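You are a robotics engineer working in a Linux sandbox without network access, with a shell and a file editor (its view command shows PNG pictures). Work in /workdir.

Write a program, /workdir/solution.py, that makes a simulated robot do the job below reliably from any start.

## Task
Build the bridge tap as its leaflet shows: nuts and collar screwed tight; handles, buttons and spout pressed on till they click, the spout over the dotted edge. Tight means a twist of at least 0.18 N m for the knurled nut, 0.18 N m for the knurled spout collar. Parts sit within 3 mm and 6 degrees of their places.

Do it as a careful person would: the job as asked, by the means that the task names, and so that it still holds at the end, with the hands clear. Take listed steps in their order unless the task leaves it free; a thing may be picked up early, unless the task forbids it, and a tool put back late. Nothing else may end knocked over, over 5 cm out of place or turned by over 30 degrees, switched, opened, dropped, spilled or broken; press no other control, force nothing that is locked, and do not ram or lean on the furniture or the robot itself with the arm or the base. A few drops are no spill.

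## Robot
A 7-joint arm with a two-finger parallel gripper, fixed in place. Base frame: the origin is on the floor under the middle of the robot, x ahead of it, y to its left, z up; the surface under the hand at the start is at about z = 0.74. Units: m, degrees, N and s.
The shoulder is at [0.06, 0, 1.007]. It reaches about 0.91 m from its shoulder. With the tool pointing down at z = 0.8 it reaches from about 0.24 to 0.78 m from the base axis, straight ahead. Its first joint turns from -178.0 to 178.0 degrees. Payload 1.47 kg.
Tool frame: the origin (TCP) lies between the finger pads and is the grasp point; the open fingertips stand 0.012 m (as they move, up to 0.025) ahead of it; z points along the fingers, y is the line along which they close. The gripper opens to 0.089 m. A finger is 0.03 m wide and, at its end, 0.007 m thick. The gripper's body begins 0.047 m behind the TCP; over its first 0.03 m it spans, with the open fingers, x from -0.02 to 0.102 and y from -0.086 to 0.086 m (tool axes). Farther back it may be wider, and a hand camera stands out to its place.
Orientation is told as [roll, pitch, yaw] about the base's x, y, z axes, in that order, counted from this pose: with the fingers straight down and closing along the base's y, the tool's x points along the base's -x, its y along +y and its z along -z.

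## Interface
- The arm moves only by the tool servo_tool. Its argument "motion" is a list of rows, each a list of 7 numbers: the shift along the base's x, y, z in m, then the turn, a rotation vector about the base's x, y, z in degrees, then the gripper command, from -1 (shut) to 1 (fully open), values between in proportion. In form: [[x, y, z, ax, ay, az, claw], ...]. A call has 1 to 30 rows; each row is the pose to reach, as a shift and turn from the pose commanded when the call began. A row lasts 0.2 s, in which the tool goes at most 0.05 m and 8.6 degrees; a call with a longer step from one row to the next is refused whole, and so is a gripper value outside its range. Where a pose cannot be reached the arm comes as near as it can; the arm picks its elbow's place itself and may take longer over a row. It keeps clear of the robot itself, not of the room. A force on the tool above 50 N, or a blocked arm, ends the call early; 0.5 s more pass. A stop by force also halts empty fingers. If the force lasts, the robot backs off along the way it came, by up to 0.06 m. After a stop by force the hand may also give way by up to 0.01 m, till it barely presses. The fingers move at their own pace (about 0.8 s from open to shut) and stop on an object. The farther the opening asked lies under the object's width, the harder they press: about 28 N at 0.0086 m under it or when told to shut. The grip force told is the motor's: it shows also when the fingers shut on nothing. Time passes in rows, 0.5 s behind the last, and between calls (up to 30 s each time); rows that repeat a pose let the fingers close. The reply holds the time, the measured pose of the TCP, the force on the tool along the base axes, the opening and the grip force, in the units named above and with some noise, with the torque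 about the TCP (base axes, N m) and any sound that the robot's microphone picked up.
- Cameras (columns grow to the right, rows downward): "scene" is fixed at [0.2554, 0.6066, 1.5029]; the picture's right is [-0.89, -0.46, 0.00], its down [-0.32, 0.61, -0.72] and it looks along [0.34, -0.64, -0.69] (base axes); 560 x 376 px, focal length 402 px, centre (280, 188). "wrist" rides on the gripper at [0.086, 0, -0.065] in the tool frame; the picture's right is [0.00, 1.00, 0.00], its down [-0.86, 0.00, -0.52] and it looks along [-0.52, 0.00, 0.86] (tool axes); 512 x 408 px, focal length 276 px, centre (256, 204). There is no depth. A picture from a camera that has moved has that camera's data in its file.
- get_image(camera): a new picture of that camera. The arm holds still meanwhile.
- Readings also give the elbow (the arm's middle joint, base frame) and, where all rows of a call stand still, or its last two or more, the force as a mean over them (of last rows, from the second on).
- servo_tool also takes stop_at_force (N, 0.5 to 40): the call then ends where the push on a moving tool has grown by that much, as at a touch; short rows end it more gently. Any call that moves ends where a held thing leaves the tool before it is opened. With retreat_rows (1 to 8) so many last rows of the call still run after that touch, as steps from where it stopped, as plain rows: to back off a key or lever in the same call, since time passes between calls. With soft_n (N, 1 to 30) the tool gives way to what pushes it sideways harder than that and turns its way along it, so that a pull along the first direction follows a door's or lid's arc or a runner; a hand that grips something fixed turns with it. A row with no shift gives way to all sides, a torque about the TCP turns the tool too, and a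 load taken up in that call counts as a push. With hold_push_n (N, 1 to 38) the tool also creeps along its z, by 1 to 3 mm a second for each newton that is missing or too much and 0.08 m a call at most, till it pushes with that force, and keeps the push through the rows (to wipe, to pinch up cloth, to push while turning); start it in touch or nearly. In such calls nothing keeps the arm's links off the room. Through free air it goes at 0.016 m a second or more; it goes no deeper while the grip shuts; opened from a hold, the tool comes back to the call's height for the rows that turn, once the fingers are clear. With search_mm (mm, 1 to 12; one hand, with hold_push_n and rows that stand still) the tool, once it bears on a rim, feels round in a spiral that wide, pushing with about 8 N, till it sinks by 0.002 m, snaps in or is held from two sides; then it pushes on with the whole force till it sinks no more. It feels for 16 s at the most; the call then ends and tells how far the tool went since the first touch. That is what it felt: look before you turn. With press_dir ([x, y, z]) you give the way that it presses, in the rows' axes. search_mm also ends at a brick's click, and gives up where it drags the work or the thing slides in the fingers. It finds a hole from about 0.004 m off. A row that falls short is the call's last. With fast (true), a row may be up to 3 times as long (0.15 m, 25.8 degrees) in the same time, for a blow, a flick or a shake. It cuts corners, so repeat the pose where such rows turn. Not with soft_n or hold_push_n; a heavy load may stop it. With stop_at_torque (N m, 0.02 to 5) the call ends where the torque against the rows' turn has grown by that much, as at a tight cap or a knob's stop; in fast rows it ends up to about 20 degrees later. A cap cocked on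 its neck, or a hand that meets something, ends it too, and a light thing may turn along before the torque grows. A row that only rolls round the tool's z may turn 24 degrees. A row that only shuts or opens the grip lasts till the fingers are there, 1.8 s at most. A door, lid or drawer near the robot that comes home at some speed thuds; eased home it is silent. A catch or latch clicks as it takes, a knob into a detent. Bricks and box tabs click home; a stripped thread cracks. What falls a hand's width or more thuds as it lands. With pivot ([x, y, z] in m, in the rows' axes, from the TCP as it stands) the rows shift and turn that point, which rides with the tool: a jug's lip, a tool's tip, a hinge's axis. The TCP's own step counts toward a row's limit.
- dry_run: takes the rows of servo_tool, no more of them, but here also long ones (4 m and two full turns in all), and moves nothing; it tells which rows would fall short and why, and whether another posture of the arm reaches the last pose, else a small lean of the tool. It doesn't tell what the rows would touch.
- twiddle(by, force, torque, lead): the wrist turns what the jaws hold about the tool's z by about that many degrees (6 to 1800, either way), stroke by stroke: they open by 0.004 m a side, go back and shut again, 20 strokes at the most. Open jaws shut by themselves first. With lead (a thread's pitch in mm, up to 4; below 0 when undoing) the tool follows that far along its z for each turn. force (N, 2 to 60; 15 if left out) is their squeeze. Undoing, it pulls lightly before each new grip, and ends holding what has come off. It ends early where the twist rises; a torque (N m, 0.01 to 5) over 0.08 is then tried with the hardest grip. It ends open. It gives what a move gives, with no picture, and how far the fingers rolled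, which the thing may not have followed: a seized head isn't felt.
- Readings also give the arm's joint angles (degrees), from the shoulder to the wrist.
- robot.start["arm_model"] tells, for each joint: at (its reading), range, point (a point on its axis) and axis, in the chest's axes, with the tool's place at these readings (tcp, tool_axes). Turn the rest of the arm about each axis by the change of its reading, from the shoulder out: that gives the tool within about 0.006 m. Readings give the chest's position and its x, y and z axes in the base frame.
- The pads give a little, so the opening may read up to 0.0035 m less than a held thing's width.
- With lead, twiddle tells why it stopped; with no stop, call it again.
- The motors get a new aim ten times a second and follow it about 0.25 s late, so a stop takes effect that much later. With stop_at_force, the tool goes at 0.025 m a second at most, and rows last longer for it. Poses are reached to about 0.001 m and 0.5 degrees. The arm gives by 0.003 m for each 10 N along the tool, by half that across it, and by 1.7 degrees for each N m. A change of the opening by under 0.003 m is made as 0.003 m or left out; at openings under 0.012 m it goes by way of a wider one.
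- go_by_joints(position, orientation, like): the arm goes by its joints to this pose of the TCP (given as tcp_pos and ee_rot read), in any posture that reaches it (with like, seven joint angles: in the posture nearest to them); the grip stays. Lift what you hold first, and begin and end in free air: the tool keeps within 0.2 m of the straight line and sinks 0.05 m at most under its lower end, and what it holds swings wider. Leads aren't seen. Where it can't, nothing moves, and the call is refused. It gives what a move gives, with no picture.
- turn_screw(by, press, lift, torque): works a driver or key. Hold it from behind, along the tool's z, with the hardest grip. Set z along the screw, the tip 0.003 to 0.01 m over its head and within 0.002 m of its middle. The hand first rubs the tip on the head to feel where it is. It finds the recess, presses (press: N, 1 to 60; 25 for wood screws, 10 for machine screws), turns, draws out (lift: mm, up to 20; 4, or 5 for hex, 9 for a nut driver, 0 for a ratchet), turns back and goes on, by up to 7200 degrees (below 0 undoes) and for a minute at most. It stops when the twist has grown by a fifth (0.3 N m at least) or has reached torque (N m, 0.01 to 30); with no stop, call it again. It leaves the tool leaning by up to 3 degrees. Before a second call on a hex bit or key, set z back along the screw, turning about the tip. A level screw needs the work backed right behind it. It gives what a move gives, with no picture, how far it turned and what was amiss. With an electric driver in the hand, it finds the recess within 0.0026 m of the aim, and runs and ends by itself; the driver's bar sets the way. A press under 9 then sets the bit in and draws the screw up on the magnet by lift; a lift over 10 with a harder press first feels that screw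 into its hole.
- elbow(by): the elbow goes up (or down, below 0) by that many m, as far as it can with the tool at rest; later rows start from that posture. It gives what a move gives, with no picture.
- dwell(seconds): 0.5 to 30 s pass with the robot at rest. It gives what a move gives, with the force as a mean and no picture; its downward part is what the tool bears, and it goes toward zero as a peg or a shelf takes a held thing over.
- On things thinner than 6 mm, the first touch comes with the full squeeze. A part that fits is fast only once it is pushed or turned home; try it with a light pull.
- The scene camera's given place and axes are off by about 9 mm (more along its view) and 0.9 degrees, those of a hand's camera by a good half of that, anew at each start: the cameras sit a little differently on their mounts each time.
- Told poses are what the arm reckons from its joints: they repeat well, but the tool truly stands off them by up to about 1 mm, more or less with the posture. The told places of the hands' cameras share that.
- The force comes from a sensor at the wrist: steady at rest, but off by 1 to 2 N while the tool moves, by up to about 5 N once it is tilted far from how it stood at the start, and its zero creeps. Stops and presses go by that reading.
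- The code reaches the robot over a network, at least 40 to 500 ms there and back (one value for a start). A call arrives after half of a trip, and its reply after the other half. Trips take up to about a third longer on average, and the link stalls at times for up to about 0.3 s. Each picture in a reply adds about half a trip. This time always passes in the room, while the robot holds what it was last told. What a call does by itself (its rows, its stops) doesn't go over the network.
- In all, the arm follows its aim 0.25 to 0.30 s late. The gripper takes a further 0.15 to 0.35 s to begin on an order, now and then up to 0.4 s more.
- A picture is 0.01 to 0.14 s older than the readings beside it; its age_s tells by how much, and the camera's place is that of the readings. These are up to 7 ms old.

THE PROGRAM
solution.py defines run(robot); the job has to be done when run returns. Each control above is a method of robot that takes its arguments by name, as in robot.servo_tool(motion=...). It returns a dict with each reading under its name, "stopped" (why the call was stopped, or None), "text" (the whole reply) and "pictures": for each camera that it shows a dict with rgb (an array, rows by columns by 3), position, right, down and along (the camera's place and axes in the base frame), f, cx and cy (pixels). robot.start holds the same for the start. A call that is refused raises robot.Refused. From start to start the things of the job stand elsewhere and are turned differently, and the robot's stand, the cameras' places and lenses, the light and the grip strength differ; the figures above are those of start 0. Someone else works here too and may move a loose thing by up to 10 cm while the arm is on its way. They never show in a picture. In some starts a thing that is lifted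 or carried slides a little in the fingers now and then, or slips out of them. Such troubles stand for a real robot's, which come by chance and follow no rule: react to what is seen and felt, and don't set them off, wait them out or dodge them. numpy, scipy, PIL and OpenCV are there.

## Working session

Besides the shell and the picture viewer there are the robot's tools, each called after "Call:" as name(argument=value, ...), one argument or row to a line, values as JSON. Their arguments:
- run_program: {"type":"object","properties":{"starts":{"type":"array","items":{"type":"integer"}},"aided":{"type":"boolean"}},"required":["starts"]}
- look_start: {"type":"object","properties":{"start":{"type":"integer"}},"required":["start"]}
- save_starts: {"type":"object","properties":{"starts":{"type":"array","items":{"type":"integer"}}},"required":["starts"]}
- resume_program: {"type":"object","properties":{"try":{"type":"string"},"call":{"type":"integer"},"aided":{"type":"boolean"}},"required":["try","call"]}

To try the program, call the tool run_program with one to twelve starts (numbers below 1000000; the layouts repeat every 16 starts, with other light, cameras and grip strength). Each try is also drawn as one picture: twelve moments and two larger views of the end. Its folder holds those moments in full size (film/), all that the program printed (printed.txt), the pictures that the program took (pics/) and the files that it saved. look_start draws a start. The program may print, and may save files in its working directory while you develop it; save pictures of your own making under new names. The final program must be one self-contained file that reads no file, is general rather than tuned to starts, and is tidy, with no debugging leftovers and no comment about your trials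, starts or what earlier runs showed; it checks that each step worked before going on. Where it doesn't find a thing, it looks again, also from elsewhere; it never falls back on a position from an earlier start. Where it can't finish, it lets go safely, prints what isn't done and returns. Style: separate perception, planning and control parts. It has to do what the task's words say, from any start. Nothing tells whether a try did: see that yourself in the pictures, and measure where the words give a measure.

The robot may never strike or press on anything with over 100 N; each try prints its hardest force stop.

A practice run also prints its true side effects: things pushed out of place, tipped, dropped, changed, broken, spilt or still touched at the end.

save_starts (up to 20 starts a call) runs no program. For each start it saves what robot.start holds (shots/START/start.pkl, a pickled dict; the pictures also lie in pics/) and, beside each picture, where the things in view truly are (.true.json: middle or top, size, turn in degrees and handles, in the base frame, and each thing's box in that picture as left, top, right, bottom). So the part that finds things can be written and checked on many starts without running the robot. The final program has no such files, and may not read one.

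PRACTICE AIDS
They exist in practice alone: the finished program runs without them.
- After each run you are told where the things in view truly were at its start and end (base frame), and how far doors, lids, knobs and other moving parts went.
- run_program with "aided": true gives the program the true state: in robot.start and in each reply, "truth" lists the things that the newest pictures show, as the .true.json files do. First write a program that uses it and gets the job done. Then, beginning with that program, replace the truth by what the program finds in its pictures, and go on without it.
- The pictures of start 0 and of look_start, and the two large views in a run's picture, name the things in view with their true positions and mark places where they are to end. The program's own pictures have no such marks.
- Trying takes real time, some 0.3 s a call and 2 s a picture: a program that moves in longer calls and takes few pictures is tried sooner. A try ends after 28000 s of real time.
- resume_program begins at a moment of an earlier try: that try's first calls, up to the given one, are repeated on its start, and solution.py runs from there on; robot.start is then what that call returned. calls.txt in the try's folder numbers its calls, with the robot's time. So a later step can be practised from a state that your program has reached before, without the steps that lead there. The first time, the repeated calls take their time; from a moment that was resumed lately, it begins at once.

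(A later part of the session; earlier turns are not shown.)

```bash
cd /workdir; cat src/90_job.py
```

```text
# ======================================================================================
# Job
# ======================================================================================

LET_GO, PRESS, CLICK, SCREW = "let go", "press", "click", "screw"


@dataclass(eq=False)
class Step:
    """One part to mount. Measures are in millimetres; heights are those of the part's foot over the board."""
    kind: Kind
    side: float
    tips: float          # how high above its foot the fingertips take the part
    brink: float         # where it would stand on top instead of going in or over
    entered: float       # below which it is surely going in or over
    home: float
    fastening: str
    yaw: float = 0.0

    @property
    def name(self):
        sides = {RED_SIDE: "red side", MIDDLE: "middle", BLUE_SIDE: "blue side"}
        return f"{self.kind.name} ({sides[self.side]})"

    @property
    def place(self):
        """Its home in the body's frame."""
        return shift(0, self.side * MM, self.home * MM) @ turn(Z, self.yaw)

    @property
    def drop(self):
        """How far above its home the fingers must let it go, in metres."""
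        return self.above_home(self.brink - self.tips) if self.kind is SEAT else 0.0

    def above_home(self, height):
        return (height - self.home) * MM


def both_sides(red_kind, blue_kind, *measures):
    return [Step(red_kind, RED_SIDE, *measures), Step(blue_kind, BLUE_SIDE, *measures)]


LEAFLET = [*both_sides(SEAT, SEAT, 5.5, 114, 111.5, 82, LET_GO),
           *both_sides(RED_CARTRIDGE, BLUE_CARTRIDGE, 32, 114, 112.3, 92, PRESS),
           *both_sides(NUT, NUT, 2, 113.5, 111.3, 104, SCREW),
           *both_sides(SHROUD, SHROUD, 3, 117, 104, 100, LET_GO),
           *both_sides(HANDLE, HANDLE, 23.5, 146, 143, 130, CLICK),
           *both_sides(RED_BUTTON, BLUE_BUTTON, 6.5, 158, 155.3, 152, CLICK),
           Step(BUSH, MIDDLE, 6.5, 124, 124, 119, PRESS),
           Step(COLLAR, MIDDLE, 8, 123, 120.8, 114, SCREW),
           Step(SPOUT, MIDDLE, 0, 138, 125, 95, CLICK, yaw=180)]


class Builder:
    """Works through the leaflet."""

    TRIES = 12
    HOVER = 0.04
    GENTLE, FIRM, HARD = 7, 30, 39      # N
    TIGHT = 0.26                        # N m, with a margin over what the task asks
    THREAD_PITCH = 1.5                  # mm
    PECKS = np.concatenate([radius * MM * turn(Z, np.arange(count) * 360 / count)[:, :3, 0]
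                            for radius, count in ((1, 6), (2.2, 8))])

    def __init__(self, robot):
        kinematics = Kinematics(robot.start)
        self.scene = Scene()
        self.arm = Arm(robot, kinematics)
        self.paths = Pathfinder(kinematics, self.scene)
        self.grasps = GraspPlanner(self.paths)
        tight_grasps = [GraspPlanner(self.paths, (0.005,), margin) for margin in (0.0005, -0.001)]
        self.all_grasps = [self.grasps] + tight_grasps
        self.mover = Mover(self.arm, self.paths)
        self.observer = Observer(self.mover)
        self.to_do = list(LEAFLET)
        self.begun = None            # the step whose part may have been left on the tap
        self.failures = Counter()    # in the present step: of each way to move a part, and of each kind of setback
        self.doubts = 0              # that the tap and the board still stand where they were seen

    def build(self):
        self.keep_trying(self.observer.survey)
        while self.to_do:
            step = self.to_do[0]
            self.keep_trying(self.mount, step)
            self.scene.mounted.append(Part(step.kind, step.place))
            self.to_do.pop(0)
            self.failures.clear()
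            print(f"mounted: {step.name}")

    def keep_trying(self, action, *arguments):
        for _ in range(self.TRIES):
            try:
                return action(*arguments)
            except (Setback, ValueError) as setback:      # a ValueError comes from a fit with nothing to work on
                self.note(setback)
                self.recover()
        raise Unfinished("too many tries went wrong")

    def note(self, setback):
        print(f"trying again, as {setback}")
        self.failures[type(setback)] += 1
        self.doubts += 3 if isinstance(setback, Bump) else 1
        if self.failures[Bump] == 3:
            raise Unfinished("the arm keeps meeting something")

    def recover(self):
        """Gets the hand clear and empty, and looks for anything that it has lost."""
        for _ in range(5):
            try:
                if self.arm.held:
                    self.arm.check_hold()
                    self.lay_aside()
                else:
                    self.mover.back_off()
                if self.arm.lost:
                    self.observer.search_below(self.arm.lost)
                    self.arm.lost = None
                return
            except (Setback, ValueError) as setback:
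                self.note(setback)
        raise Unfinished("the hand can't get clear")

    def lay_aside(self):
        """Puts the held part down on free ground: standing if it can be, the spout on its side."""
        held = self.arm.held
        with suppress(NoWay):      # it is high up already
            self.mover.lift()
        grasp = replace(self.arm.grasp, pose=inverse(held.pose))
        attitudes = list(turn(X, (90, -90))) if held.kind is SPOUT else [np.eye(4)]
        attitudes.append(placed_at(self.arm.pose @ held.pose, np.zeros(3)))
        for attitude, grasps in product(attitudes, self.all_grasps):
            lowest = apply(attitude, held.kind.shape.hull)[:, 2].min()
            aloft = max(0, lowest + 0.003 - lowest_hand_point(attitude @ grasp.pose, grasp.width))
            place = grasps.free_place(held.kind, shift(z=aloft - lowest) @ attitude, grasp) if aloft < 0.02 else None
            if place is not None and self.arm.held:
                with suppress(NoWay):
                    self.carry_to(place)
                    self.begun = None
                    return
        self.let_go()

    def let_go(self):
        """Lowers whatever the hand holds till it touches, lets go of it there and draws back."""
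        if self.arm.held:
            self.arm.feel_down(self.arm.pose[2, 3] - NOMINAL_BOARD_HEIGHT + BOARD_THICKNESS, 0.005)
            self.mover.release()
        self.mover.back_off()

    def mount(self, step):
        """Does a step, going on from where an earlier try has left its part, and checks the result."""
        if self.doubts >= 3 and not (self.begun is step and step.kind is SPOUT):
            self.doubts = 0
            self.observer.relocate_body()
        left = self.examine(step) if self.begun is step else None
        if left and step.kind is SEAT:
            return self.free_seat(step)
        if left and step.kind is SPOUT and self.is_near_home(step, left, 0.008):
            return self.press_on_arch(step, left)
        if left and step.kind is not SPOUT and self.is_near_home(step, left, step.above_home(step.entered)):
            home = self.regrip(step, left)
        else:
            if left:
                self.scene.loose.append(left)
                self.restand(left)
            self.begun = None
            self.fetch(step)
            self.begun = step
            home = self.hover_over(step)
            self.insert(step, home)
        self.fasten(step, home)
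        self.verify(step)

    # Fetching

    def fetch(self, step):
        """Gets the step's part into the hand, first standing it the right way up and within easy reach."""
        least_uprightness = [0.035]
        for _ in range(9):
            part = self.observer.find(step.kind)
            if step.kind is SPOUT:
                grasp = self.grasps.slanted(part, self.scene.body @ step.place)
            else:
                grasp = self.grasps.upright(part, step.tips * MM, self.arm.joints) if part.stands else None
            if grasp and step.kind.two_faced and len(least_uprightness) < 3:
                upright = self.observer.uprightness(part)
                if upright < least_uprightness[-1]:       # once turned over, it only has to look better than before
                    least_uprightness.append(upright)
                    part.pose, grasp = part.pose @ step.kind.flip, None
            if grasp:
                return self.pick(part, grasp)
            self.restand(part)
        raise Setback(f"the {step.kind.name} won't stand")

    def pick(self, part, grasp):
        self.approach(part, grasp)
        self.observer.confirm(part)
        self.mover.take(part, grasp)
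        self.observer.note_grip()
        self.mover.lift()

    def approach(self, part, grasp):
        self.arm.open_to(grasp.opening)
        self.mover.travel(part.pose @ grasp.pose @ shift(z=-GraspPlanner.STANDOFF))

    def restand(self, part, depth=2):
        """Brings the part nearer to standing within reach, or else moves a thing that is in the way of that."""
        ways = [(grasps.restanding, self.transfer) for grasps in self.all_grasps]
        ways.append((self.all_grasps[1].dragging, self.mover.drag))
        for planner, action in sorted(ways, key=lambda way: self.failures[way[0]] // 2):
            plan = planner(part)
            if plan:
                self.failures[planner] += 1      # taken back once the part has been carried
                action(part, *plan)
                self.failures[planner] -= action == self.transfer
                return
            hindrance = depth and self.hindrance(part, planner)
            if hindrance:
                hindrance = self.observer.inspect(hindrance)
                if hindrance:
                    self.restand(hindrance, depth - 1)
                return
        raise Setback(f"the {part.kind.name} is out of reach")

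    def hindrance(self, part, planner):
        """The loose thing without which the planner would find a way for the part, if there is one."""
        loose = self.scene.loose
        others = [other for other in loose if other is not part
                  and distance_to(other.solids, part.middle, 1) < (0.3 if other.kind is SPOUT else 0.1)]
        try:
            for other in sorted(others, key=lambda other: other.kind is SPOUT):
                self.scene.loose = [each for each in loose if each is not other]
                if planner(part):
                    return other
        finally:
            self.scene.loose = loose
        return None

    def transfer(self, part, grasp, place):
        self.pick(part, grasp)
        self.carry_to(place)

    def carry_to(self, place):
        self.mover.travel(shift(z=GraspPlanner.STANDOFF) @ place @ inverse(self.arm.held.pose))
        self.mover.put_down(place)

    # Mounting

    def hover_over(self, step):
        """Brings the held part over its place; returns the tool pose at which the part would be home."""
        lift = step.above_home(step.brink) + self.HOVER
        place = self.grasps.mounting_pose(self.scene.body @ step.place @ shift(z=step.drop), step.kind.period,
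                                          self.arm.grasp, lift - step.drop, self.arm.joints)
        if place is None:
            raise Setback(f"the hand has no room to mount the {step.name}")
        place = inverse(self.scene.body) @ place @ shift(z=-step.drop)
        for is_last_look in (False, True):
            self.mover.travel(self.scene.body @ place @ shift(z=lift) @ self.arm.grasp.pose)
            view = self.observer.snap()
            self.observer.locate_held(view)
            if self.observer.locate_body(view) or is_last_look:
                break
            self.observer.relocate_body()
        home, grasp = self.scene.body @ place @ inverse(self.arm.held.pose), self.arm.grasp
        if self.all_grasps[1].room(shift(z=[step.drop + 0.006]) @ home, grasp.width, grasp.opening)[0] <= 0:
            raise Setback(f"the {step.kind.name} has slipped so that the hand has no room to mount it")
        return home

    def insert(self, step, home):
        """Lowers the part into or over its socket, trying a little to the sides where it stands on the brink.

        The long spout is first tried along the line on which its foot may have swung between the pads.
        """
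        self.arm.clicked = False
        brink = shift(z=step.above_home(step.brink)) @ home
        entered = home[2, 3] + step.above_home(step.entered)
        self.arm.settle(placed_at(home, position(home) + (self.arm.pose[2, 3] - home[2, 3]) * Z))
        if self.arm.steer(shift(z=0.006) @ brink, 0.004, guard=4, hold=3):
            raise Setback(f"the {step.kind.name} touched too early")
        swings = np.array([3, -3, 6, -6] if step.kind is SPOUT else [])[:, None] * MM * unit(np.cross(home[:3, 1], Z))
        for peck in np.concatenate([[np.zeros(3)], swings, self.PECKS]):
            self.arm.settle(shift_by(peck + 0.002 * Z) @ brink)
            self.arm.feel_down(self.arm.pose[2, 3] - home[2, 3] - step.drop + 0.002, 0.0015)
            if self.arm.pose[2, 3] > entered:
                self.arm.press(self.GENTLE, entered - 0.001)
            self.arm.check_hold()
            if self.arm.pose[2, 3] < entered:
                return
            self.arm.slide(shift(z=brink[2, 3] + 0.002 - self.arm.pose[2, 3]) @ self.arm.aim, 0.004, hold=3)
        raise Setback(f"the {step.kind.name} won't go on")

    def regrip(self, step, part):
        """Takes hold of a part that is on its socket but not yet home; returns the tool pose for its home."""
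        home = self.scene.body @ step.place
        offset = inverse(home) @ part.pose
        part.pose = home @ shift(z=offset[2, 3]) @ turn(Z, yaw_of(offset))
        self.scene.loose.append(part)
        grasps = (planner.upright(part, step.tips * MM, self.arm.joints) for planner in self.all_grasps)
        grasp = next(filter(None, grasps), None)
        if grasp is None:
            raise Setback(f"the hand has no room to take the {step.name} again")
        self.approach(part, grasp)
        self.mover.take(part, grasp)
        self.arm.feel_down(max(offset[2, 3], 0) + 0.002)
        return shift(z=-offset[2, 3]) @ part.pose @ grasp.pose

    def fasten(self, step, home):
        """Screws or presses the held part home, lets go and withdraws."""
        if step.fastening == SCREW:
            is_fast = self.arm.screw(self.TIGHT, self.THREAD_PITCH, 8)
        else:
            force = self.GENTLE if step.fastening == LET_GO else self.HARD if step.kind is SPOUT else self.FIRM
            slack = GraspPlanner.SLACK - 0.003 if step.kind is SPOUT else 0.001 if step.fastening == LET_GO else 0.003
            self.arm.press(force, home[2, 3] + step.drop - slack)
            self.arm.open_to(self.arm.grasp.opening)
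            is_fast = step.fastening == LET_GO or self.arm.clicked
        self.arm.withdraw(GraspPlanner.STANDOFF)
        if not is_fast and step.fastening != SCREW and step.kind is not SPOUT:
            top = self.scene.body @ step.place @ shift(z=step.kind.height)
            is_fast = abs(self.press_on_top(top, self.HARD)) < 0.0018
        if not is_fast:
            raise Setback(f"the {step.name} is not home")

    def press_on_top(self, top, force, way=-Z):
        """Presses with the shut fingertips toward that place; tells how far above it they end."""
        goal = fingertips_on(position(top), self.arm.pose)
        self.arm.open_to(0)
        self.arm.settle(shift(z=0.025) @ goal)
        if self.arm.feel_down(0.035):
            self.arm.press(force, goal[2, 3] - 0.016, way)
        excess = self.arm.pose[2, 3] - goal[2, 3]
        self.arm.withdraw(0.03)
        return excess

    def go_above(self, top, period):
        """Brings the hand over that place, turned like it but for a multiple of the period, and leaning least."""
        for lean in (0, 15, -15, 30, -30, 45, -45):
            grasp = Grasp(fingertips_on(np.zeros(3), turn(X, lean) @ DOWN), 0, 0)
            place = self.grasps.mounting_pose(top, period, grasp, self.HOVER, self.arm.joints)
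            if place is not None:
                return self.mover.travel(shift(z=self.HOVER) @ place @ grasp.pose)
        raise Setback("the hand has no room to press from above")

    def free_seat(self, step):
        """Nudges a seat that has caught in its socket's mouth; it drops, or else the cartridge takes it along."""
        mouth = self.scene.body @ shift(0, step.side * MM, step.brink * MM)
        self.go_above(mouth, SEAT.period)
        if self.press_on_top(mouth, self.GENTLE) > 0.004:
            raise Setback(f"the {step.name} is stuck on its socket")

    def press_on_arch(self, step, spout):
        """Presses the spout harder than the pads can: on top of its arch, and toward its socket so it can't jam."""
        self.scene.loose.append(spout)
        top = placed_at(turn(Z, yaw_of(spout.pose)) @ ARCH_TOP, position(spout.pose @ ARCH_TOP))
        self.go_above(top, 180)
        self.press_on_top(top, self.HARD + 4, unit(position(spout.pose @ shift(z=0.02)) - position(top)))
        if not self.arm.clicked:
            raise Setback(f"the {step.name} does not click")

    # Checking

    def examine(self, step):
        """The step's part if it shows on its socket. A seat shows only while it is in the socket's mouth."""
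        start = step.above_home(step.brink - 12) if step.kind is SEAT else 0
        return self.observer.examine(step.kind, self.scene.body @ step.place @ shift(z=start),
                                     step.above_home(step.brink + 4) - start)

    def is_near_home(self, step, part, height):
        """Whether the part sits straight and square on its socket, no more than that height above its home."""
        offset = inverse(self.scene.body @ step.place) @ part.pose
        is_square = not step.kind.period or abs(wrapped(yaw_of(offset), step.kind.period)) < 4
        return offset[2, 3] < height and norm(offset[:2, 3]) < 0.004 and tilt_of(offset) < 6 and is_square

    def verify(self, step):
        """Looks at a part that neither clicks nor is felt to be home."""
        if step.fastening in (LET_GO, SCREW):
            part = self.examine(step)
            if step.kind is SEAT:
                if part:
                    self.free_seat(step)
            elif not (part and self.is_near_home(step, part, 0.002)):
                raise Setback(f"the {step.name} does not show in its place")


def run(robot):
    builder = Builder(robot)
    try:
        builder.build()
    except Unfinished as reason:
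        print(f"stopped, as {reason}; not done: {', '.join(step.name for step in builder.to_do)}")
        with suppress(Setback):
            builder.let_go()
```

```bash
cd /workdir; cat src/80_observer.py
```

```text
class Observer:
    """Takes the camera to where it can see, and keeps the scene up to date."""

    OVERVIEW = [(0, 0), (-0.1, -0.3), (0.12, -0.3), (0.16, 0), (0.12, 0.28), (-0.1, 0.3), (-0.14, 0)]
    LEAST_SCORES = {SEAT: 40, NUT: 42, BUSH: 20, COLLAR: 60}      # for the kinds that a bare socket resembles
    SPOUT_SHARE = 0.33      # of the spout's edges that must be found in place

    def __init__(self, mover):
        self.mover = mover
        self.arm, self.paths, self.scene = mover.arm, mover.paths, mover.scene
        self.camera = Camera()
        self.slip_at_grip = None
        self.last_missed = np.zeros(3)      # where a part last seemed to have gone

    def snap(self):
        return View(self.arm.picture(), self.camera, self.arm.pose, self.arm.opening)

    def look(self, target, distance, slant, count=1, subject=None, earlier=()):
        """Pictures of the target from up to `count` different sides, with the fingers opened out of the way."""
        views, sights = [], [unit(target - position(view.pose)) for view in earlier]
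        for _ in range(count + 2):
            points = self.arm.points()
            if not self.arm.held:
                points = np.concatenate([points, hand_points(FULL_OPENING), JAW_SPACE])
            tool = self.paths.viewpoint(target, distance, points, self.arm.joints, sights, slant, subject)
            if tool is None:
                break
            sights.append(unit(target - apply(tool, CAMERA_PLACE[None])[0]))
            with suppress(NoWay):
                self.mover.travel(tool)
                if not self.arm.held and self.arm.asked_opening < FULL_OPENING:
                    self.arm.open_to(FULL_OPENING)
                views.append(self.snap())
            if len(views) == count:
                break
        return views

    def must_see(self, *arguments):
        """Like look, where there is no going on without a picture."""
        views = self.look(*arguments)
        if not views:
            raise NoWay("the camera can't get to where it would see")
        return views

    def look_over(self, frame, places, distance):
        return [view for x, y in places for view in self.look(position(frame @ shift(x, y)), distance, 5)]

    def survey(self):
        """Finds the tap, then everything around it, and calibrates the camera on the way."""
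        self.arm.rise(max(0, self.scene.unknown_below + 0.07 - self.arm.pose[2, 3]))
        self.scene.body, views = self._find_body()
        views += self.look_over(self.scene.body, self.OVERVIEW, 0.4)
        self.scene.body, _ = fit_body(views, self.scene.body, (6, 4, 2), (0.008, 0.008, 0.008, 3))
        self.scene.map_fixtures(views)
        self.scene.unknown_below = self.scene.board[2, 3] + 0.06
        near = self.must_see(position(self.scene.body @ shift(z=0.11)), 0.18, 33, 3)
        for side, slant in product((RED_SIDE, BLUE_SIDE), (10, 35)):
            near += self.look(position(self.scene.body @ shift(0, side * MM, 0.11)), 0.15, slant, earlier=near[-3:])
        self.scene.body, share = calibrate(self.camera, near, self.scene.body)
        if share < 0.35:
            raise Setback("the pictures of the tap's body don't agree")
        self.scene.map_fixtures(views)
        self.scene.map_parts(views)
        self.scene.unknown_below = 0

    def _find_body(self):
        """Looks first where the scene camera points, then all over the arm's reach."""
        fixed = self.arm.robot.start["pictures"]["scene"]
        eye, along = np.array(fixed["position"]), np.array(fixed["along"])
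        first = eye + along * (NOMINAL_BOARD_HEIGHT - eye[2]) / along[2]
        ring = position(turn(Z, [0, -30, 30, -60, 60, -15, 15, -45, 45]) @ shift(0.62, 0, NOMINAL_BOARD_HEIGHT))
        views = []
        for target in [first, first, *ring]:
            views += self.look(target, 0.4, 15, earlier=views[-1:])
            body = find_body(views[-3:], NOMINAL_BOARD_HEIGHT)
            if body is not None:
                return body, views
        raise Setback("the tap's body is not to be seen")

    def find(self, kind):
        """A loose part of that kind, looked at from close by just now.

        The likeliest guesses are inspected first; between them and less likely ones come wider and wider searches.
        """
        def rank(part):
            ease = -tilt_of(part.pose) / 300 - norm(part.middle - self.paths.kinematics.shoulder)
            return part.promise(kind), np.isinf(part.belief), ease

        for least_promise, search in ((-1, lambda: self.sweep(1)), (-2.5, lambda: self.search_slab(kind)),
                                      (-4, lambda: self.sweep(1.6)), (-8, lambda: None)):
            for _ in range(15):
                guess = max(self.scene.loose, key=rank, default=None)
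                if guess is None or guess.promise(kind) < least_promise:
                    break
                part = self.inspect(guess)
                if part and part.kind is kind and part.belief > least_promise:
                    return part
            search()
        raise Unfinished(f"no {kind.name} is to be found")

    def search_slab(self, kind):
        """Looks for a part that has come to lie on the body's slab, among the pillars."""
        for side in (RED_SIDE, MIDDLE, BLUE_SIDE):
            middle = self.scene.body @ shift(0, side * MM, 0.055)
            views = self.look(position(middle), 0.19, 35, 3)
            for spot in position(middle @ shift(*grid((-0.036, 0, 0.036), (-0.025, 0.025)))):
                part = views and self.scene.identify(views, spot, [kind])
                if part and part.share > Scene.LEAST_SHARE:
                    self.scene.loose.append(part)

    def sweep(self, spread):
        """Looks over the board and its surroundings once more, from lower down."""
        lengthwise = np.linspace(-0.34, 0.34, 5) * np.sqrt(spread)
        places = [(-0.12 * spread, y) for y in lengthwise] + [(0.11, y) for y in lengthwise[::-1]]
        views = self.look_over(self.scene.board, places, 0.26 * np.sqrt(spread))
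        self.scene.loose = [part for part in self.scene.loose if part.belief > 1 or part.views]
        self.scene.map_parts(views)

    def inspect(self, guess):
        """Looks at a part from three sides; returns what truly lies there, if anything does."""
        if guess.kind is SPOUT:
            return self._inspect_spout(guess)
        views = self.look(guess.middle, 0.16, 30, 3, guess)
        self.scene.forget(guess)
        part = self.scene.identify(views, guess.middle) if views else None
        is_expected = part and part.kind is guess.kind and norm(part.middle - guess.middle) < 0.012 and guess.belief > 1
        if part and part.share > Scene.LEAST_SHARE * (0.55 if is_expected else 1):
            is_lying = abs(tilt_of(part.pose) - 90) < 20
            if part.kind.two_faced and axis_of(part.pose) @ (axis_of(guess.pose) if is_lying else Z) < 0:
                part.pose = part.pose @ part.kind.flip
            part.views, part.belief = views, max(part.belief, guess.belief) if is_expected else part.belief
            if guess.views and part.kind is guess.kind:
                part.evidence = {}
            self.scene.refine(part, views)
            self.scene.loose.append(part)
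        else:
            self.scene.bare.append(guess.middle)
        self.scene.map_parts(views)
        if part not in self.scene.loose and guess.belief > 1:
            self.search_below(guess)
        return part if part in self.scene.loose else None

    def uprightness(self, part):
        """Looks very closely at a standing two-faced part; the result is low if its chamfer is on top."""
        views = self.look(part.middle, 0.115, 35, 3, part)
        return uprightness(part, part.views + views, self.scene.standing(part))

    def _inspect_spout(self, spout):
        if self.scene.keep_out or not self._shows_in_place(spout):
            self._search_spout(spout)
        return spout

    def _shows_in_place(self, spout):
        """Looks at the spout, and refines its pose if it is about where it is thought to be."""
        views, before = self.must_see(spout.middle, 0.26, 45 if tilt_of(spout.pose) < 10 else 25, 3, spout), spout.pose
        self.scene.refine(spout, views)
        pose, spout.pose = spout.pose, before
        return self._accept(spout, pose, views, share_in_place(SPOUT, views, pose, self.scene.standing(spout)))

    def _shows_in_socket(self, spout, socket):
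        """Till the spout is found, here or elsewhere, the arm keeps out of all the room in which it may stand."""
        sweep = moved(SPOUT_SWEEP, socket)
        self.scene.keep_out = moved(SPOUT.solids, socket @ shift(z=SPOUT_RISE))
        refuge = self.paths.refuge(self.arm.pose, self.arm.points(), self.scene.solids() + sweep)
        if refuge is None:
            raise Setback("the hand can't get away from the spout's place")
        self.mover.travel(refuge)
        self.scene.keep_out = sweep
        views = self.must_see(position(socket) + 0.15 * Z, 0.3, 45, 3, spout)
        pose, share = find_spout_in_socket(views, socket, self.scene.standing(spout))
        return self._accept(spout, pose, views, share)

    def _accept(self, spout, pose, views, share):
        """Takes the spout to be at that pose if enough of its edges were found there."""
        if share > self.SPOUT_SHARE:
            spout.pose, spout.views, self.scene.keep_out = pose, views, []
            self.scene.loose = [part for part in self.scene.loose
                                if part is spout or distance_to(spout.solids, part.middle) > 0.005]
        return share > self.SPOUT_SHARE

    def _search_spout(self, spout):
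        """Looks in the socket that the spout was last at, if any, then as lying farther and farther around there."""
        for socket in (self.scene.board @ SPOUT_ON_STAND, self.scene.body @ SPOUT_ON_TAP):
            if spout.is_at(socket) and self._shows_in_socket(spout, socket):
                return
        spot = spout.middle * [1, 1, 0] + (self.scene.board[2, 3] + 0.01) * Z
        spout.pose = shift_by(spot) @ turn(X, 90) @ shift_by(-SPOUT.shape.middle)
        for reach in (0.14, 0.28):
            views = self.must_see(spot, 0.3 + reach / 2, 15, 3, spout)
            spout.pose, _ = recognise_spout(views, spot, self.scene.ground(), reach)
            if self._shows_in_place(spout):
                return
        raise Unfinished("the spout is not to be found")

    def _known_spout(self, pose):
        """The spout as the scene knows it; if it doesn't, it is taken in at that pose."""
        if not any(part.kind is SPOUT for part in self.scene.loose):
            self.scene.loose.append(Part(SPOUT, pose))
        return next(part for part in self.scene.loose if part.kind is SPOUT)

    def search_below(self, lost):
        """Looks from well above for a part that has left the fingers or its place."""
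        if lost.kind is SPOUT:
            self._search_spout(self._known_spout(lost.pose))
        else:
            self.scene.map_parts(self.look(lost.middle * [1, 1, 0] + (self.scene.board[2, 3] + 0.01) * Z, 0.3, 15, 3))

    def confirm(self, part):
        """A last look at a part from the standoff: it must still be there.

        One that was missed from here before, and then found in place, just shows badly from this side.
        """
        view, solids = self.snap(), self.scene.standing(part)
        now, *before = (evidence(part.kind.shape, part.pose[None], each, 0.001)[0] for each in [view] + part.views)
        if part.kind is SPOUT:
            may_be_gone = share_in_place(SPOUT, [view], part.pose, solids) < Scene.LEAST_SHARE
        else:
            may_be_gone = view.shows(part.middle[None], solids)[0]
        if not may_be_gone or now > 0.3 * np.mean(before):
            self.scene.refine(part, part.views + [view])
        elif norm(part.middle - self.last_missed) > 0.004:
            self.last_missed = part.middle
            raise Setback(f"the {part.kind.name} does not show where it was")

    def examine(self, kind, home, rise):
        """The part of that kind that sits between its home and `rise` above that, if there is one."""
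        if kind is SPOUT:
            return self._examine_spout(home)
        part = Part(kind, home @ shift(z=rise / 2))
        self.scene.loose = [other for other in self.scene.loose if norm(other.middle - part.middle) > 0.03] + [part]
        try:
            views = self.must_see(part.middle, 0.16, 40, 2, part)
        finally:
            self.scene.forget(part)
        pose, score = find_on_socket(kind, views, home, rise, self.scene.tap())
        return Part(kind, pose, views=views) if score > self.LEAST_SCORES.get(kind, 12) else None

    def _examine_spout(self, home):
        spout = self._known_spout(home)
        if spout.is_at(home):
            self._search_spout(spout)
        if not spout.is_at(home):
            return None
        self.scene.forget(spout)
        return spout

    def _hiding(self, views, body):
        """The mounted parts and the held one, which hide some of the body in those pictures."""
        held = self.arm.held.solids if self.arm.held else []
        return ([solid for part in self.scene.mounted for solid in moved(part.solids, body)]
                + [solid for view in views for solid in moved(held, view.tool)])

    def locate_body(self, view):
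        """Refines the body's pose on one picture, taken from the working posture; tells whether that bore it out."""
        body, share = fit_body([view], self.scene.body, (4, 3, 2, 1.5), (0.002, 0.002, 0.0001, 0.5),
                               self._hiding([view], self.scene.body))
        if share > 0.3:
            self.scene.body = body
        return share > 0.3

    def relocate_body(self):
        """Looks for the body where it was and anywhere near; if it has been moved, for the board too."""
        before = self.scene.body
        views = self.must_see(position(before), 0.36, 15, 3)
        guesses = [shift(z=before[2, 3] - guess[2, 3]) @ guess
                   for guess in (before, find_body(views, before[2, 3])) if guess is not None]
        body, share = max((fit_body(views, guess, (6, 4, 2, 1.5), (0.008, 0.008, 0.0001, 3), self._hiding(views, guess))
                           for guess in guesses), key=lambda fit: fit[1])
        if share < 0.28:
            raise Setback("the tap's body is not to be seen")
        if norm(apply(body, BODY_EDGES[0]) - apply(before, BODY_EDGES[0])).max() > 0.003:
            self.scene.body = body
            self.scene.follow_board(views + self.look_over(body, self.OVERVIEW[1:], 0.45), body @ inverse(before))

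    def note_grip(self):
        """Looks at a small part just gripped, so that later pictures can be compared with this one."""
        if self.arm.held.kind is not SPOUT:
            self.slip_at_grip, _ = fit_slip(self.arm.held, self.snap(), np.zeros(3))

    def locate_held(self, view):
        """Finds how the held part has slipped in the fingers, as far as that shows; it must still be held well."""
        held = self.arm.held
        if held.kind is SPOUT:
            slip, share = find_slip(held, view, np.zeros(3))
            slip *= [1, abs(slip[1]) > 1.2, 0]
            is_well_held = share > 0.3 and -0.006 < slip[0] < 0.018 and abs(slip[1]) < 6
        else:
            slip = find_slip(held, view, self.slip_at_grip)[0] - self.slip_at_grip
            slip *= [abs(slip[0]) > 0.002, abs(slip[1]) * held.kind.height > 0.11, 0]
            is_well_held = abs(slip[0]) < 0.008 and abs(slip[1]) < 9
        held.pose = slipped(held.pose, view.opening, slip)
        if not is_well_held:
            raise Setback(f"the {held.kind.name} has slipped in the fingers")
```

```bash
cd /workdir; cat src/70_control.py
```

```text
# ======================================================================================
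# Control
# ======================================================================================

class Arm:
    """The robot's controls in terms of poses. `aim` follows the pose last commanded."""

    YIELD = 0.00012      # m for each N, by which a pressing tool gives way to the side in each round

    def __init__(self, robot, kinematics):
        self.robot = robot
        self.kinematics = kinematics
        self.reading = robot.start
        self.aim = self.pose
        self.asked_opening = self.opening
        self.free_force = self.force      # what the sensor read just before the last touch
        self.clicked = False
        self.held = None             # the Part in the hand, with its pose in the tool frame
        self.grasp = None
        self.lost = None             # a Part that has left the fingers, with the pose where that was noticed

    @property
    def pose(self):
        pose = shift_by(self.reading["tcp_pos"])
        pose[:3, :3] = Rotation.from_euler("xyz", self.reading["ee_rot"], degrees=True).as_matrix()
        return pose @ DOWN

    @property
    def joints(self):
        return np.array(self.reading["joint angles"], float)

    @property
    def opening(self):
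        return self.reading["gripper_width"]

    @property
    def force(self):
        return np.array(self.reading.get("mean force", self.reading["force"]), float)

    def _call(self, control, **arguments):
        try:
            self.reading = control(**arguments)
        except self.robot.Refused as refusal:
            raise NoWay(f"a move was refused: {refusal}") from refusal
        self.clicked |= any(line.startswith("heard") and ("snap" in line or "click" in line)
                            for line in self.reading["text"].splitlines())

    def follow(self, waypoints, goal):
        """Goes through the joint waypoints to the goal pose, in hops that stay close to the planned path."""
        hops = []
        for a, b in zip(waypoints, waypoints[1:]):
            count = int(max(np.abs(b - a)[:6].max() / 40, abs(b - a)[6] / 170)) + 1
            hops.extend(np.linspace(a, b, count + 1)[1:])
        poses = self.kinematics.forward(np.array(hops))[0]
        poses[-1] = goal
        for joints, pose in zip(hops, poses):
            angles = Rotation.from_matrix((pose @ DOWN)[:3, :3]).as_euler("xyz", degrees=True)
            try:
                self._call(self.robot.go_by_joints, position=position(pose).tolist(), orientation=angles.tolist(),
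                           like=joints.tolist())
                self.aim = pose
            except NoWay:
                self.slide(pose, 0.03)
            if self.reading["stopped"]:
                raise self._shortfall()

    def _shortfall(self):
        """Takes the arm's aim back to where a move has ended early; returns the setback that this is."""
        self.aim, reason = self.pose, self.reading["stopped"] or "out of reach"
        has_met_something = "blocked" in reason or "passed its limit" in reason
        return (Bump if has_met_something else NoWay)(f"a move fell short: {reason}")

    def slide(self, goal, stride=0.01, guard=None, hold=0):
        """Goes straight to the goal, stride by stride. With a guard force, tells whether it touched on the way."""
        whole = step_between(self.aim, goal)
        count = int(max(norm(whole[:3]) / stride, norm(whole[3:]) / 6)) + 1
        poses = nudged(self.aim, whole * np.r_[np.arange(1, count + 1) / count, np.ones(hold)][:, None])
        claw = float(np.clip(2 * self.asked_opening / FULL_OPENING - 1, -1, 1))
        options = {"stop_at_force": guard} if guard else {}
        for first in range(0, len(poses), 30):
            start, batch = self.aim, poses[first:first + 30]
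            rows = [step + [claw] for step in step_between(start, batch).tolist()]
            self._call(self.robot.servo_tool, motion=rows, **options)
            self.aim = batch[-1]
            if guard and "as much as was asked" in (self.reading["stopped"] or ""):
                step = step_between(start, batch[-1])
                share = (position(self.pose) - position(start)) @ step[:3] / max(step[:3] @ step[:3], 1e-12)
                self.aim = nudged(start, step * np.clip(share, 0, 1))
                return True
            if self.reading["stopped"] or "out of reach" in self.reading["text"]:
                raise self._shortfall()
        return False

    def rest(self, rows=3):
        """Holds still till the readings are steady."""
        self.slide(self.aim, hold=rows - 1)

    def steer(self, goal, stride=0.01, guard=None, hold=0):
        """Like slide, but aims off by the servo's present error, so that the measured pose comes to the goal."""
        return self.slide(nudged(self.aim, step_between(self.pose, goal)), stride, guard, hold)

    def settle(self, goal, stride=0.01):
        for _ in range(3):
            self.steer(goal, stride, hold=3)
            if norm(position(self.pose) - position(goal)) < 0.00025:
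                break

    def rise(self, height):
        self.slide(shift(z=height) @ self.aim, 0.008, hold=1)

    def withdraw(self, distance):
        self.slide(self.aim @ shift(z=-distance), 0.008, hold=1)

    def feel_down(self, depth, stride=0.002):
        """Goes down gently, and tells whether it touched something."""
        self.free_force = self.force
        return self.slide(shift(z=-depth) @ self.aim, stride, guard=3, hold=1)

    def open_to(self, opening):
        self.asked_opening, self.held = min(opening, FULL_OPENING), None
        for _ in range(3):
            self.slide(self.aim)
            if abs(self.opening - self.asked_opening) < 0.003:
                break

    def grip(self, kind, grasp):
        self.asked_opening = 0
        self.slide(self.aim)
        self.rest()
        self.held, self.grasp = Part(kind, inverse(grasp.pose)), grasp
        self.check_hold()

    def check_hold(self):
        if self.held and not -0.0045 < self.opening - self.grasp.width < 0.003:
            self.lost, self.held = Part(self.held.kind, self.pose @ self.held.pose), None
            raise Setback(f"the {self.lost.kind.name} is not in the fingers as it should be")

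    def points(self):
        """Points on the hand and on what it holds, in the tool frame."""
        points = hand_points(self.opening)
        return np.concatenate([points, apply(self.held.pose, self.held.kind.skin)]) if self.held else points

    def press(self, most, lowest, way=-Z):
        """Pushes that way, harder and harder, till a click, the force `most` or the TCP height `lowest`."""
        line, force, idle_rounds = self.aim, min(8, most), 0

        def level():
            return shift(z=self.pose[2, 3] - line[2, 3]) @ line

        for _ in range(30):
            height = self.pose[2, 3]
            try:
                self.slide(nudged(level(), self.kinematics.give(self.joints, force * way)), 0.003, hold=3)
            except Setback:      # the arm is blocked, and can press no harder
                break
            line = shift_by(self.YIELD * (self.force - self.free_force + force * way) * [1, 1, 0]) @ line
            is_stuck = height - self.pose[2, 3] < 0.001
            idle_rounds = idle_rounds + 1 if is_stuck and force >= most else 0
            if self.clicked or self.pose[2, 3] < lowest or idle_rounds == 2:
                break
            force = min(force + 6 * is_stuck, most)
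        self.slide(level(), 0.006, hold=2)

    def screw(self, torque, pitch, most_turns):
        """Screws down what is between the fingers, which end open; tells whether it came tight."""
        for _ in range(most_turns):
            self._call(self.robot.twiddle, by=360, force=20, lead=pitch, torque=torque)
            self.aim, self.asked_opening, self.held = self.pose, self.opening, None
            if "rose to the torque asked" in (self.reading["stopped"] or ""):
                return True
        return False

    def picture(self):
        return self.robot.get_image(camera="wrist")["pictures"]["wrist"]


class Mover:
    """Moves the arm along planned paths, and picks parts up and puts them down."""

    def __init__(self, arm, paths):
        self.arm = arm
        self.paths = paths
        self.scene = paths.scene

    def travel(self, goal):
        waypoints = self.paths.route(self.arm.joints, goal, self.arm.points(), self.scene.solids())
        if waypoints is None:
            raise NoWay("there is no clear way for the arm")
        self.arm.follow(waypoints, goal)
        self.arm.rest()
        self.arm.check_hold()

    def take(self, part, grasp):
        """From the standoff: comes up to the part and grips it."""
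        tool = part.pose @ grasp.pose
        self.arm.settle(tool @ shift(z=-0.04))
        if self.arm.steer(tool @ shift(z=-0.001), 0.005, guard=6, hold=3):
            raise Setback(f"the hand met something on its way to the {part.kind.name}")
        self.arm.settle(tool, 0.002)
        self.scene.forget(part)
        self.arm.grip(part.kind, grasp)

    def lift(self):
        """Lifts the held part; one that holds fast is let go."""
        if self.arm.slide(shift(z=GraspPlanner.STANDOFF) @ self.arm.aim, 0.008, guard=14, hold=1):
            self.release()
            raise Setback("the part holds fast")
        self.arm.check_hold()

    def put_down(self, place):
        """From above the place: lowers the held part till it is there or touches, lets go and withdraws."""
        tool = place @ inverse(self.arm.held.pose)
        if not self.arm.steer(shift(z=0.008) @ tool, 0.005, guard=5, hold=3):
            self.arm.feel_down(self.arm.pose[2, 3] - tool[2, 3] + 0.0005)
        self.release()
        self.arm.withdraw(GraspPlanner.STANDOFF)

    def drag(self, part, tool, way):
        """Sets the shut fingertips on a part that is too far away to be gripped, and draws it along the ground."""
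        arm = self.arm
        arm.open_to(0)
        self.travel(shift(z=0.012) @ tool @ shift(z=-GraspPlanner.STANDOFF))
        arm.settle(shift(z=0.012) @ tool @ shift(z=-0.02))
        arm.settle(shift(z=0.004) @ tool, 0.005)
        if arm.feel_down(0.009, 0.001):
            for share in (0, 0.06, 0.06, 0.12, 0.26, 0.5):
                lacking = np.clip(5 - (arm.force - arm.free_force)[2], -2, 4)
                bearing = nudged(arm.aim, arm.kinematics.give(arm.joints, -lacking * Z))
                arm.slide(shift_by(share * way) @ bearing, 0.001, hold=3)
            part.pose = shift_by(way) @ part.pose
        arm.rise(GraspPlanner.STANDOFF)

    def release(self):
        """Lets go of the held part, which then counts as loose."""
        self.scene.loose.append(Part(self.arm.held.kind, self.arm.pose @ self.arm.held.pose))
        self.arm.open_to(self.arm.grasp.opening)

    def back_off(self):
        """Opens the empty hand a little and draws it back, as far as the arm has room for that."""
        self.arm.open_to(self.arm.opening + 0.008)
        backs, solids = self.arm.pose @ shift(z=-np.array([0.04, 0.07, 0.1])), self.scene.solids()
        if self.paths.usable(backs[:1], np.zeros((1, 3)), solids, 0)[0]:
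            self.arm.withdraw(0.1 if self.paths.usable(backs[1:], self.arm.points(), solids, 0.004).all() else 0.04)
```

Call:
run_program(
  starts=[234,228,232,220],
  aided=true,
)

```text
start 234: the program ran to its end; ended at 2641 s after 1367 calls; force stops 0; side effects: none; picture: runs/038_start234/film.png
truly, at the start (base frame, m): valve seat middle [0.548, -0.073, 0.757], turned 24.0 degrees; red tap cartridge middle [0.619, 0.408, 0.779], turned -13.0 degrees; valve shroud middle [0.708, 0.138, 0.765], turned -88.0 degrees; valve seat middle [0.505, 0.348, 0.757], turned 129.0 degrees; blue tap cartridge middle [0.782, 0.042, 0.752], turned 92.0 degrees; valve shroud middle [0.691, 0.387, 0.765], turned 107.0 degrees; spout bush middle [0.499, -0.025, 0.758], turned -137.0 degrees; knurled nut middle [0.742, -0.126, 0.755], turned -79.0 degrees; cross handle middle [0.654, -0.061, 0.766], turned -84.0 degrees; red index button middle [0.561, 0.519, 0.76], turned -119.0 degrees; knurled nut middle [0.719, 0.547, 0.758], turned -151.0 degrees; cross handle middle [0.605, 0.465, 0.766], turned 90.0 degrees; blue index button middle [0.741, -0.179, 0.748], turned -23.0 degrees; knurled spout collar middle [0.603, -0.13, 0.762], turned 120.0 degrees; swan neck spout middle [0.522, 0.465, 0.863], turned 180.0 degrees; tap leaflet middle [0.344, 0.293, 0.873], turned 87.0 degrees
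truly, at the end (base frame, m): valve shroud middle [0.611, 0.11, 0.865], turned -93.0 degrees; valve shroud middle [0.611, 0.29, 0.865], turned 123.0 degrees; cross handle middle [0.61, 0.11, 0.896], turned -89.0 degrees; red index button middle [0.61, 0.11, 0.912], turned -37.0 degrees; cross handle middle [0.61, 0.29, 0.896], turned 90.0 degrees; blue index button middle [0.61, 0.29, 0.912], turned 24.0 degrees; knurled spout collar middle [0.61, 0.2, 0.876], turned 140.0 degrees; swan neck spout middle [0.665, 0.2, 0.955], turned 90.0 degrees; tap body middle [0.61, 0.2, 0.814], turned 90.0 degrees; tap kit board middle [0.61, 0.2, 0.808], turned 90.0 degrees; tap leaflet middle [0.344, 0.293, 0.873], turned 87.0 degrees
mounted 15 retries 4 []  t2640 rss541

start 228: the program ran to its end; ended at 2396 s after 1271 calls; force stops 0; side effects: none; picture: runs/038_start228/film.png
truly, at the start (base frame, m): valve seat middle [0.656, 0.022, 0.757], turned 91.0 degrees; red tap cartridge middle [0.754, -0.218, 0.779], turned 99.0 degrees; valve shroud middle [0.522, -0.097, 0.765], turned -89.0 degrees; valve seat middle [0.571, -0.415, 0.757], turned -34.0 degrees; blue tap cartridge middle [0.609, 0.062, 0.779], turned -90.0 degrees; valve shroud middle [0.63, -0.316, 0.765], turned 85.0 degrees; spout bush middle [0.714, 0.063, 0.758], turned 115.0 degrees; knurled nut middle [0.528, 0.174, 0.758], turned 105.0 degrees; cross handle middle [0.536, 0.024, 0.766], turned -19.0 degrees; red index button middle [0.527, -0.266, 0.76], turned -59.0 degrees; knurled nut middle [0.54, -0.516, 0.758], turned -67.0 degrees; cross handle middle [0.782, -0.291, 0.757], turned 53.0 degrees; blue index button middle [0.611, 0.259, 0.748], turned 87.0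 degrees; knurled spout collar middle [0.725, 0.125, 0.762], turned -90.0 degrees; swan neck spout middle [0.728, -0.415, 0.863], turned 0.0 degrees; tap body middle [0.64, -0.15, 0.814], turned -90.0 degrees
truly, at the end (base frame, m): valve shroud middle [0.64, -0.06, 0.865], turned -87.0 degrees; valve shroud middle [0.64, -0.24, 0.865], turned -161.0 degrees; cross handle middle [0.64, -0.06, 0.896], turned -90.0 degrees; cross handle middle [0.64, -0.24, 0.896], turned 1.0 degrees; blue index button middle [0.64, -0.24, 0.912], turned 86.0 degrees; knurled spout collar middle [0.64, -0.15, 0.876], turned -116.0 degrees; swan neck spout middle [0.585, -0.148, 0.955], turned -92.0 degrees; tap body middle [0.64, -0.15, 0.814], turned -90.0 degrees; tap kit board middle [0.64, -0.15, 0.808], turned -90.0 degrees
mounted 15 retries 5 []  t2395 rss540

start 232: the program ran to its end; ended at 2297 s after 1248 calls; force stops 0; side effects: none; picture: runs/038_start232/film.png
truly, at the start (base frame, m): valve seat middle [0.539, 0.153, 0.757], turned -138.0 degrees; red tap cartridge middle [0.668, -0.194, 0.779], turned -65.0 degrees; valve shroud middle [0.645, 0.185, 0.765], turned -90.0 degrees; valve seat middle [0.797, -0.059, 0.745], turned -43.0 degrees; blue tap cartridge middle [0.54, 0.247, 0.779], turned -120.0 degrees; valve shroud middle [0.782, -0.276, 0.76], turned 77.0 degrees; spout bush middle [0.735, 0.113, 0.758], turned -43.0 degrees; knurled nut middle [0.61, 0.258, 0.758], turned 100.0 degrees; cross handle middle [0.534, 0.005, 0.766], turned -122.0 degrees; red index button middle [0.535, -0.184, 0.76], turned -56.0 degrees; knurled nut middle [0.52, -0.12, 0.758], turned -28.0 degrees; cross handle middle [0.647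, -0.28, 0.766], turned -99.0 degrees; blue index button middle [0.675, 0.255, 0.76], turned -107.0 degrees; knurled spout collar middle [0.725, 0.275, 0.762], turned -90.0 degrees; swan neck spout middle [0.728, -0.265, 0.863], turned 0.0 degrees; tap body middle [0.64, 0.0, 0.814], turned -90.0 degrees
truly, at the end (base frame, m): valve shroud middle [0.64, 0.09, 0.865], turned -97.0 degrees; valve shroud middle [0.639, -0.091, 0.865], turned 146.0 degrees; cross handle middle [0.64, 0.09, 0.896], turned -180.0 degrees; red index button middle [0.64, 0.09, 0.912], turned -41.0 degrees; cross handle middle [0.64, -0.09, 0.896], turned 1.0 degrees; blue index button middle [0.64, -0.09, 0.912], turned -105.0 degrees; knurled spout collar middle [0.64, 0.0, 0.876], turned 153.0 degrees; swan neck spout middle [0.585, -0.001, 0.955], turned -90.0 degrees; tap body middle [0.64, 0.0, 0.814], turned -90.0 degrees; tap kit board middle [0.64, 0.0, 0.808], turned -90.0 degrees
mounted 15 retries 5 []  t2297 rss566

start 220: the program ran to its end; ended at 2245 s after 1200 calls; force stops 0; side effects: none; picture: runs/038_start220/film.png
truly, at the start (base frame, m): valve seat middle [0.533, -0.023, 0.757], turned -6.0 degrees; red tap cartridge middle [0.743, -0.074, 0.779], turned -147.0 degrees; valve shroud middle [0.731, 0.226, 0.765], turned -8.0 degrees; valve seat middle [0.796, -0.033, 0.745], turned -43.0 degrees; blue tap cartridge middle [0.516, -0.076, 0.779], turned 4.0 degrees; valve shroud middle [0.809, -0.306, 0.753], turned -67.0 degrees; spout bush middle [0.754, 0.154, 0.758], turned 104.0 degrees; knurled nut middle [0.574, 0.245, 0.758], turned 27.0 degrees; cross handle middle [0.657, 0.314, 0.766], turned -60.0 degrees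; red index button middle [0.599, -0.38, 0.76], turned 82.0 degrees; knurled nut middle [0.506, -0.205, 0.754], turned -103.0 degrees; cross handle middle [0.569, -0.291, 0.766], turned 31.0 degrees; blue index button middle [0.538, 0.087, 0.76], turned -52.0 degrees; knurled spout collar middle [0.551, 0.18, 0.762], turned -129.0 degrees; swan neck spout middle [0.728, -0.315, 0.863], turned 0.0 degrees; tap body middle [0.64, -0.05, 0.814], turned -90.0 degrees
truly, at the end (base frame, m): valve shroud middle [0.64, 0.039, 0.865], turned -16.0 degrees; valve shroud middle [0.641, -0.141, 0.865], turned -73.0 degrees; cross handle middle [0.64, -0.141, 0.896], turned -90.0 degrees; red index button middle [0.64, 0.039, 0.912], turned 126.0 degrees; cross handle middle [0.64, 0.039, 0.896], turned 90.0 degrees; blue index button middle [0.64, -0.141, 0.912], turned -88.0 degrees; knurled spout collar middle [0.64, -0.051, 0.876], turned -159.0 degrees; swan neck spout middle [0.585, -0.05, 0.955], turned -90.0 degrees; tap body middle [0.64, -0.051, 0.814], turned -90.0 degrees; tap kit board middle [0.64, -0.05, 0.808], turned -90.0 degrees
mounted 15 retries 5 []  t2245 rss543
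```

```bash
cd /workdir; for r in runs/038_*; do echo == $r; grep -n -E "^trying|INJECT|heard: (thud|crack)|REFUSED|stopped" $r/log.txt | cut -c1-170; done
```

```text
== runs/038_start220
1:INJECT {'weak': {2, 14}, 'slip': {11, 14}, 'screw': {5}}
46:   INJECTED weak
47:trying again, as INJECTED not home
149:   INJECTED screw
151:trying again, as INJECTED not tight
274:   INJECTED slip
275:#898 1653s hover_over(blue button (blue side)) !! INJECTED slip | tcp [ 640.2 -142.5  981.4] w20.8 F[ 1. -0. -1.]
276:trying again, as INJECTED slip
349:   INJECTED slip
350:#1124 2105s hover_over(spout (middle)) !! INJECTED slip | tcp [ 640.8  -34.4 1066.4] w20.0 F[-0.  0. -3.]
351:trying again, as INJECTED slip
362:   INJECTED weak
363:trying again, as INJECTED not home
== runs/038_start228
1:INJECT {'weak': {10, 14}, 'slip': {14, 7}, 'screw': {4}}
116:   INJECTED screw
118:trying again, as INJECTED not tight
169:   INJECTED slip
170:#611 1210s hover_over(valve shroud (blue side)) !! INJECTED slip | tcp [ 639.9 -238.2  935.6] w43.6 F[ 0.  0. -1.]
171:trying again, as INJECTED slip
239:   INJECTED weak
240:trying again, as INJECTED not home
335:   REFUSED go_by_joints it found no way there; nothing moved
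337:   INJECTED slip
338:#1193 2255s hover_over(spout (middle)) !! INJECTED slip | tcp [ 639.4 -135.3 1052.1] w20.2 F[ 0.  0. -2.]
339:trying again, as INJECTED slip
350:   INJECTED weak
351:trying again, as INJECTED not home
== runs/038_start232
1:INJECT {'weak': {2, 14}, 'slip': {11, 14}, 'screw': {5}}
53:   INJECTED weak
54:trying again, as INJECTED not home
146:   INJECTED screw
148:trying again, as INJECTED not tight
265:   INJECTED slip
266:#914 1665s hover_over(blue button (blue side)) !! INJECTED slip | tcp [640.7 -89.7 981.9] w20.8 F[ 0. -0.  0.]
267:trying again, as INJECTED slip
341:   INJECTED slip
342:#1167 2156s hover_over(spout (middle)) !! INJECTED slip | tcp [ 638.6   18.1 1067.5] w20.0 F[-0. -0. -2.]
343:trying again, as INJECTED slip
354:   INJECTED weak
355:trying again, as INJECTED not home
== runs/038_start234
1:INJECT {'weak': {12, 14}, 'slip': {0}, 'screw': {13}}
9:   INJECTED slip
10:#88 158s hover_over(valve seat (red side)) !! INJECTED slip | tcp [610.5 110.4 936.7] w23.2 F[-0.  0. -0.]
11:trying again, as INJECTED slip
341:   INJECTED weak
342:trying again, as INJECTED not home
379:   INJECTED screw
381:trying again, as INJECTED not tight
406:   INJECTED weak
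407:trying again, as INJECTED not home
```

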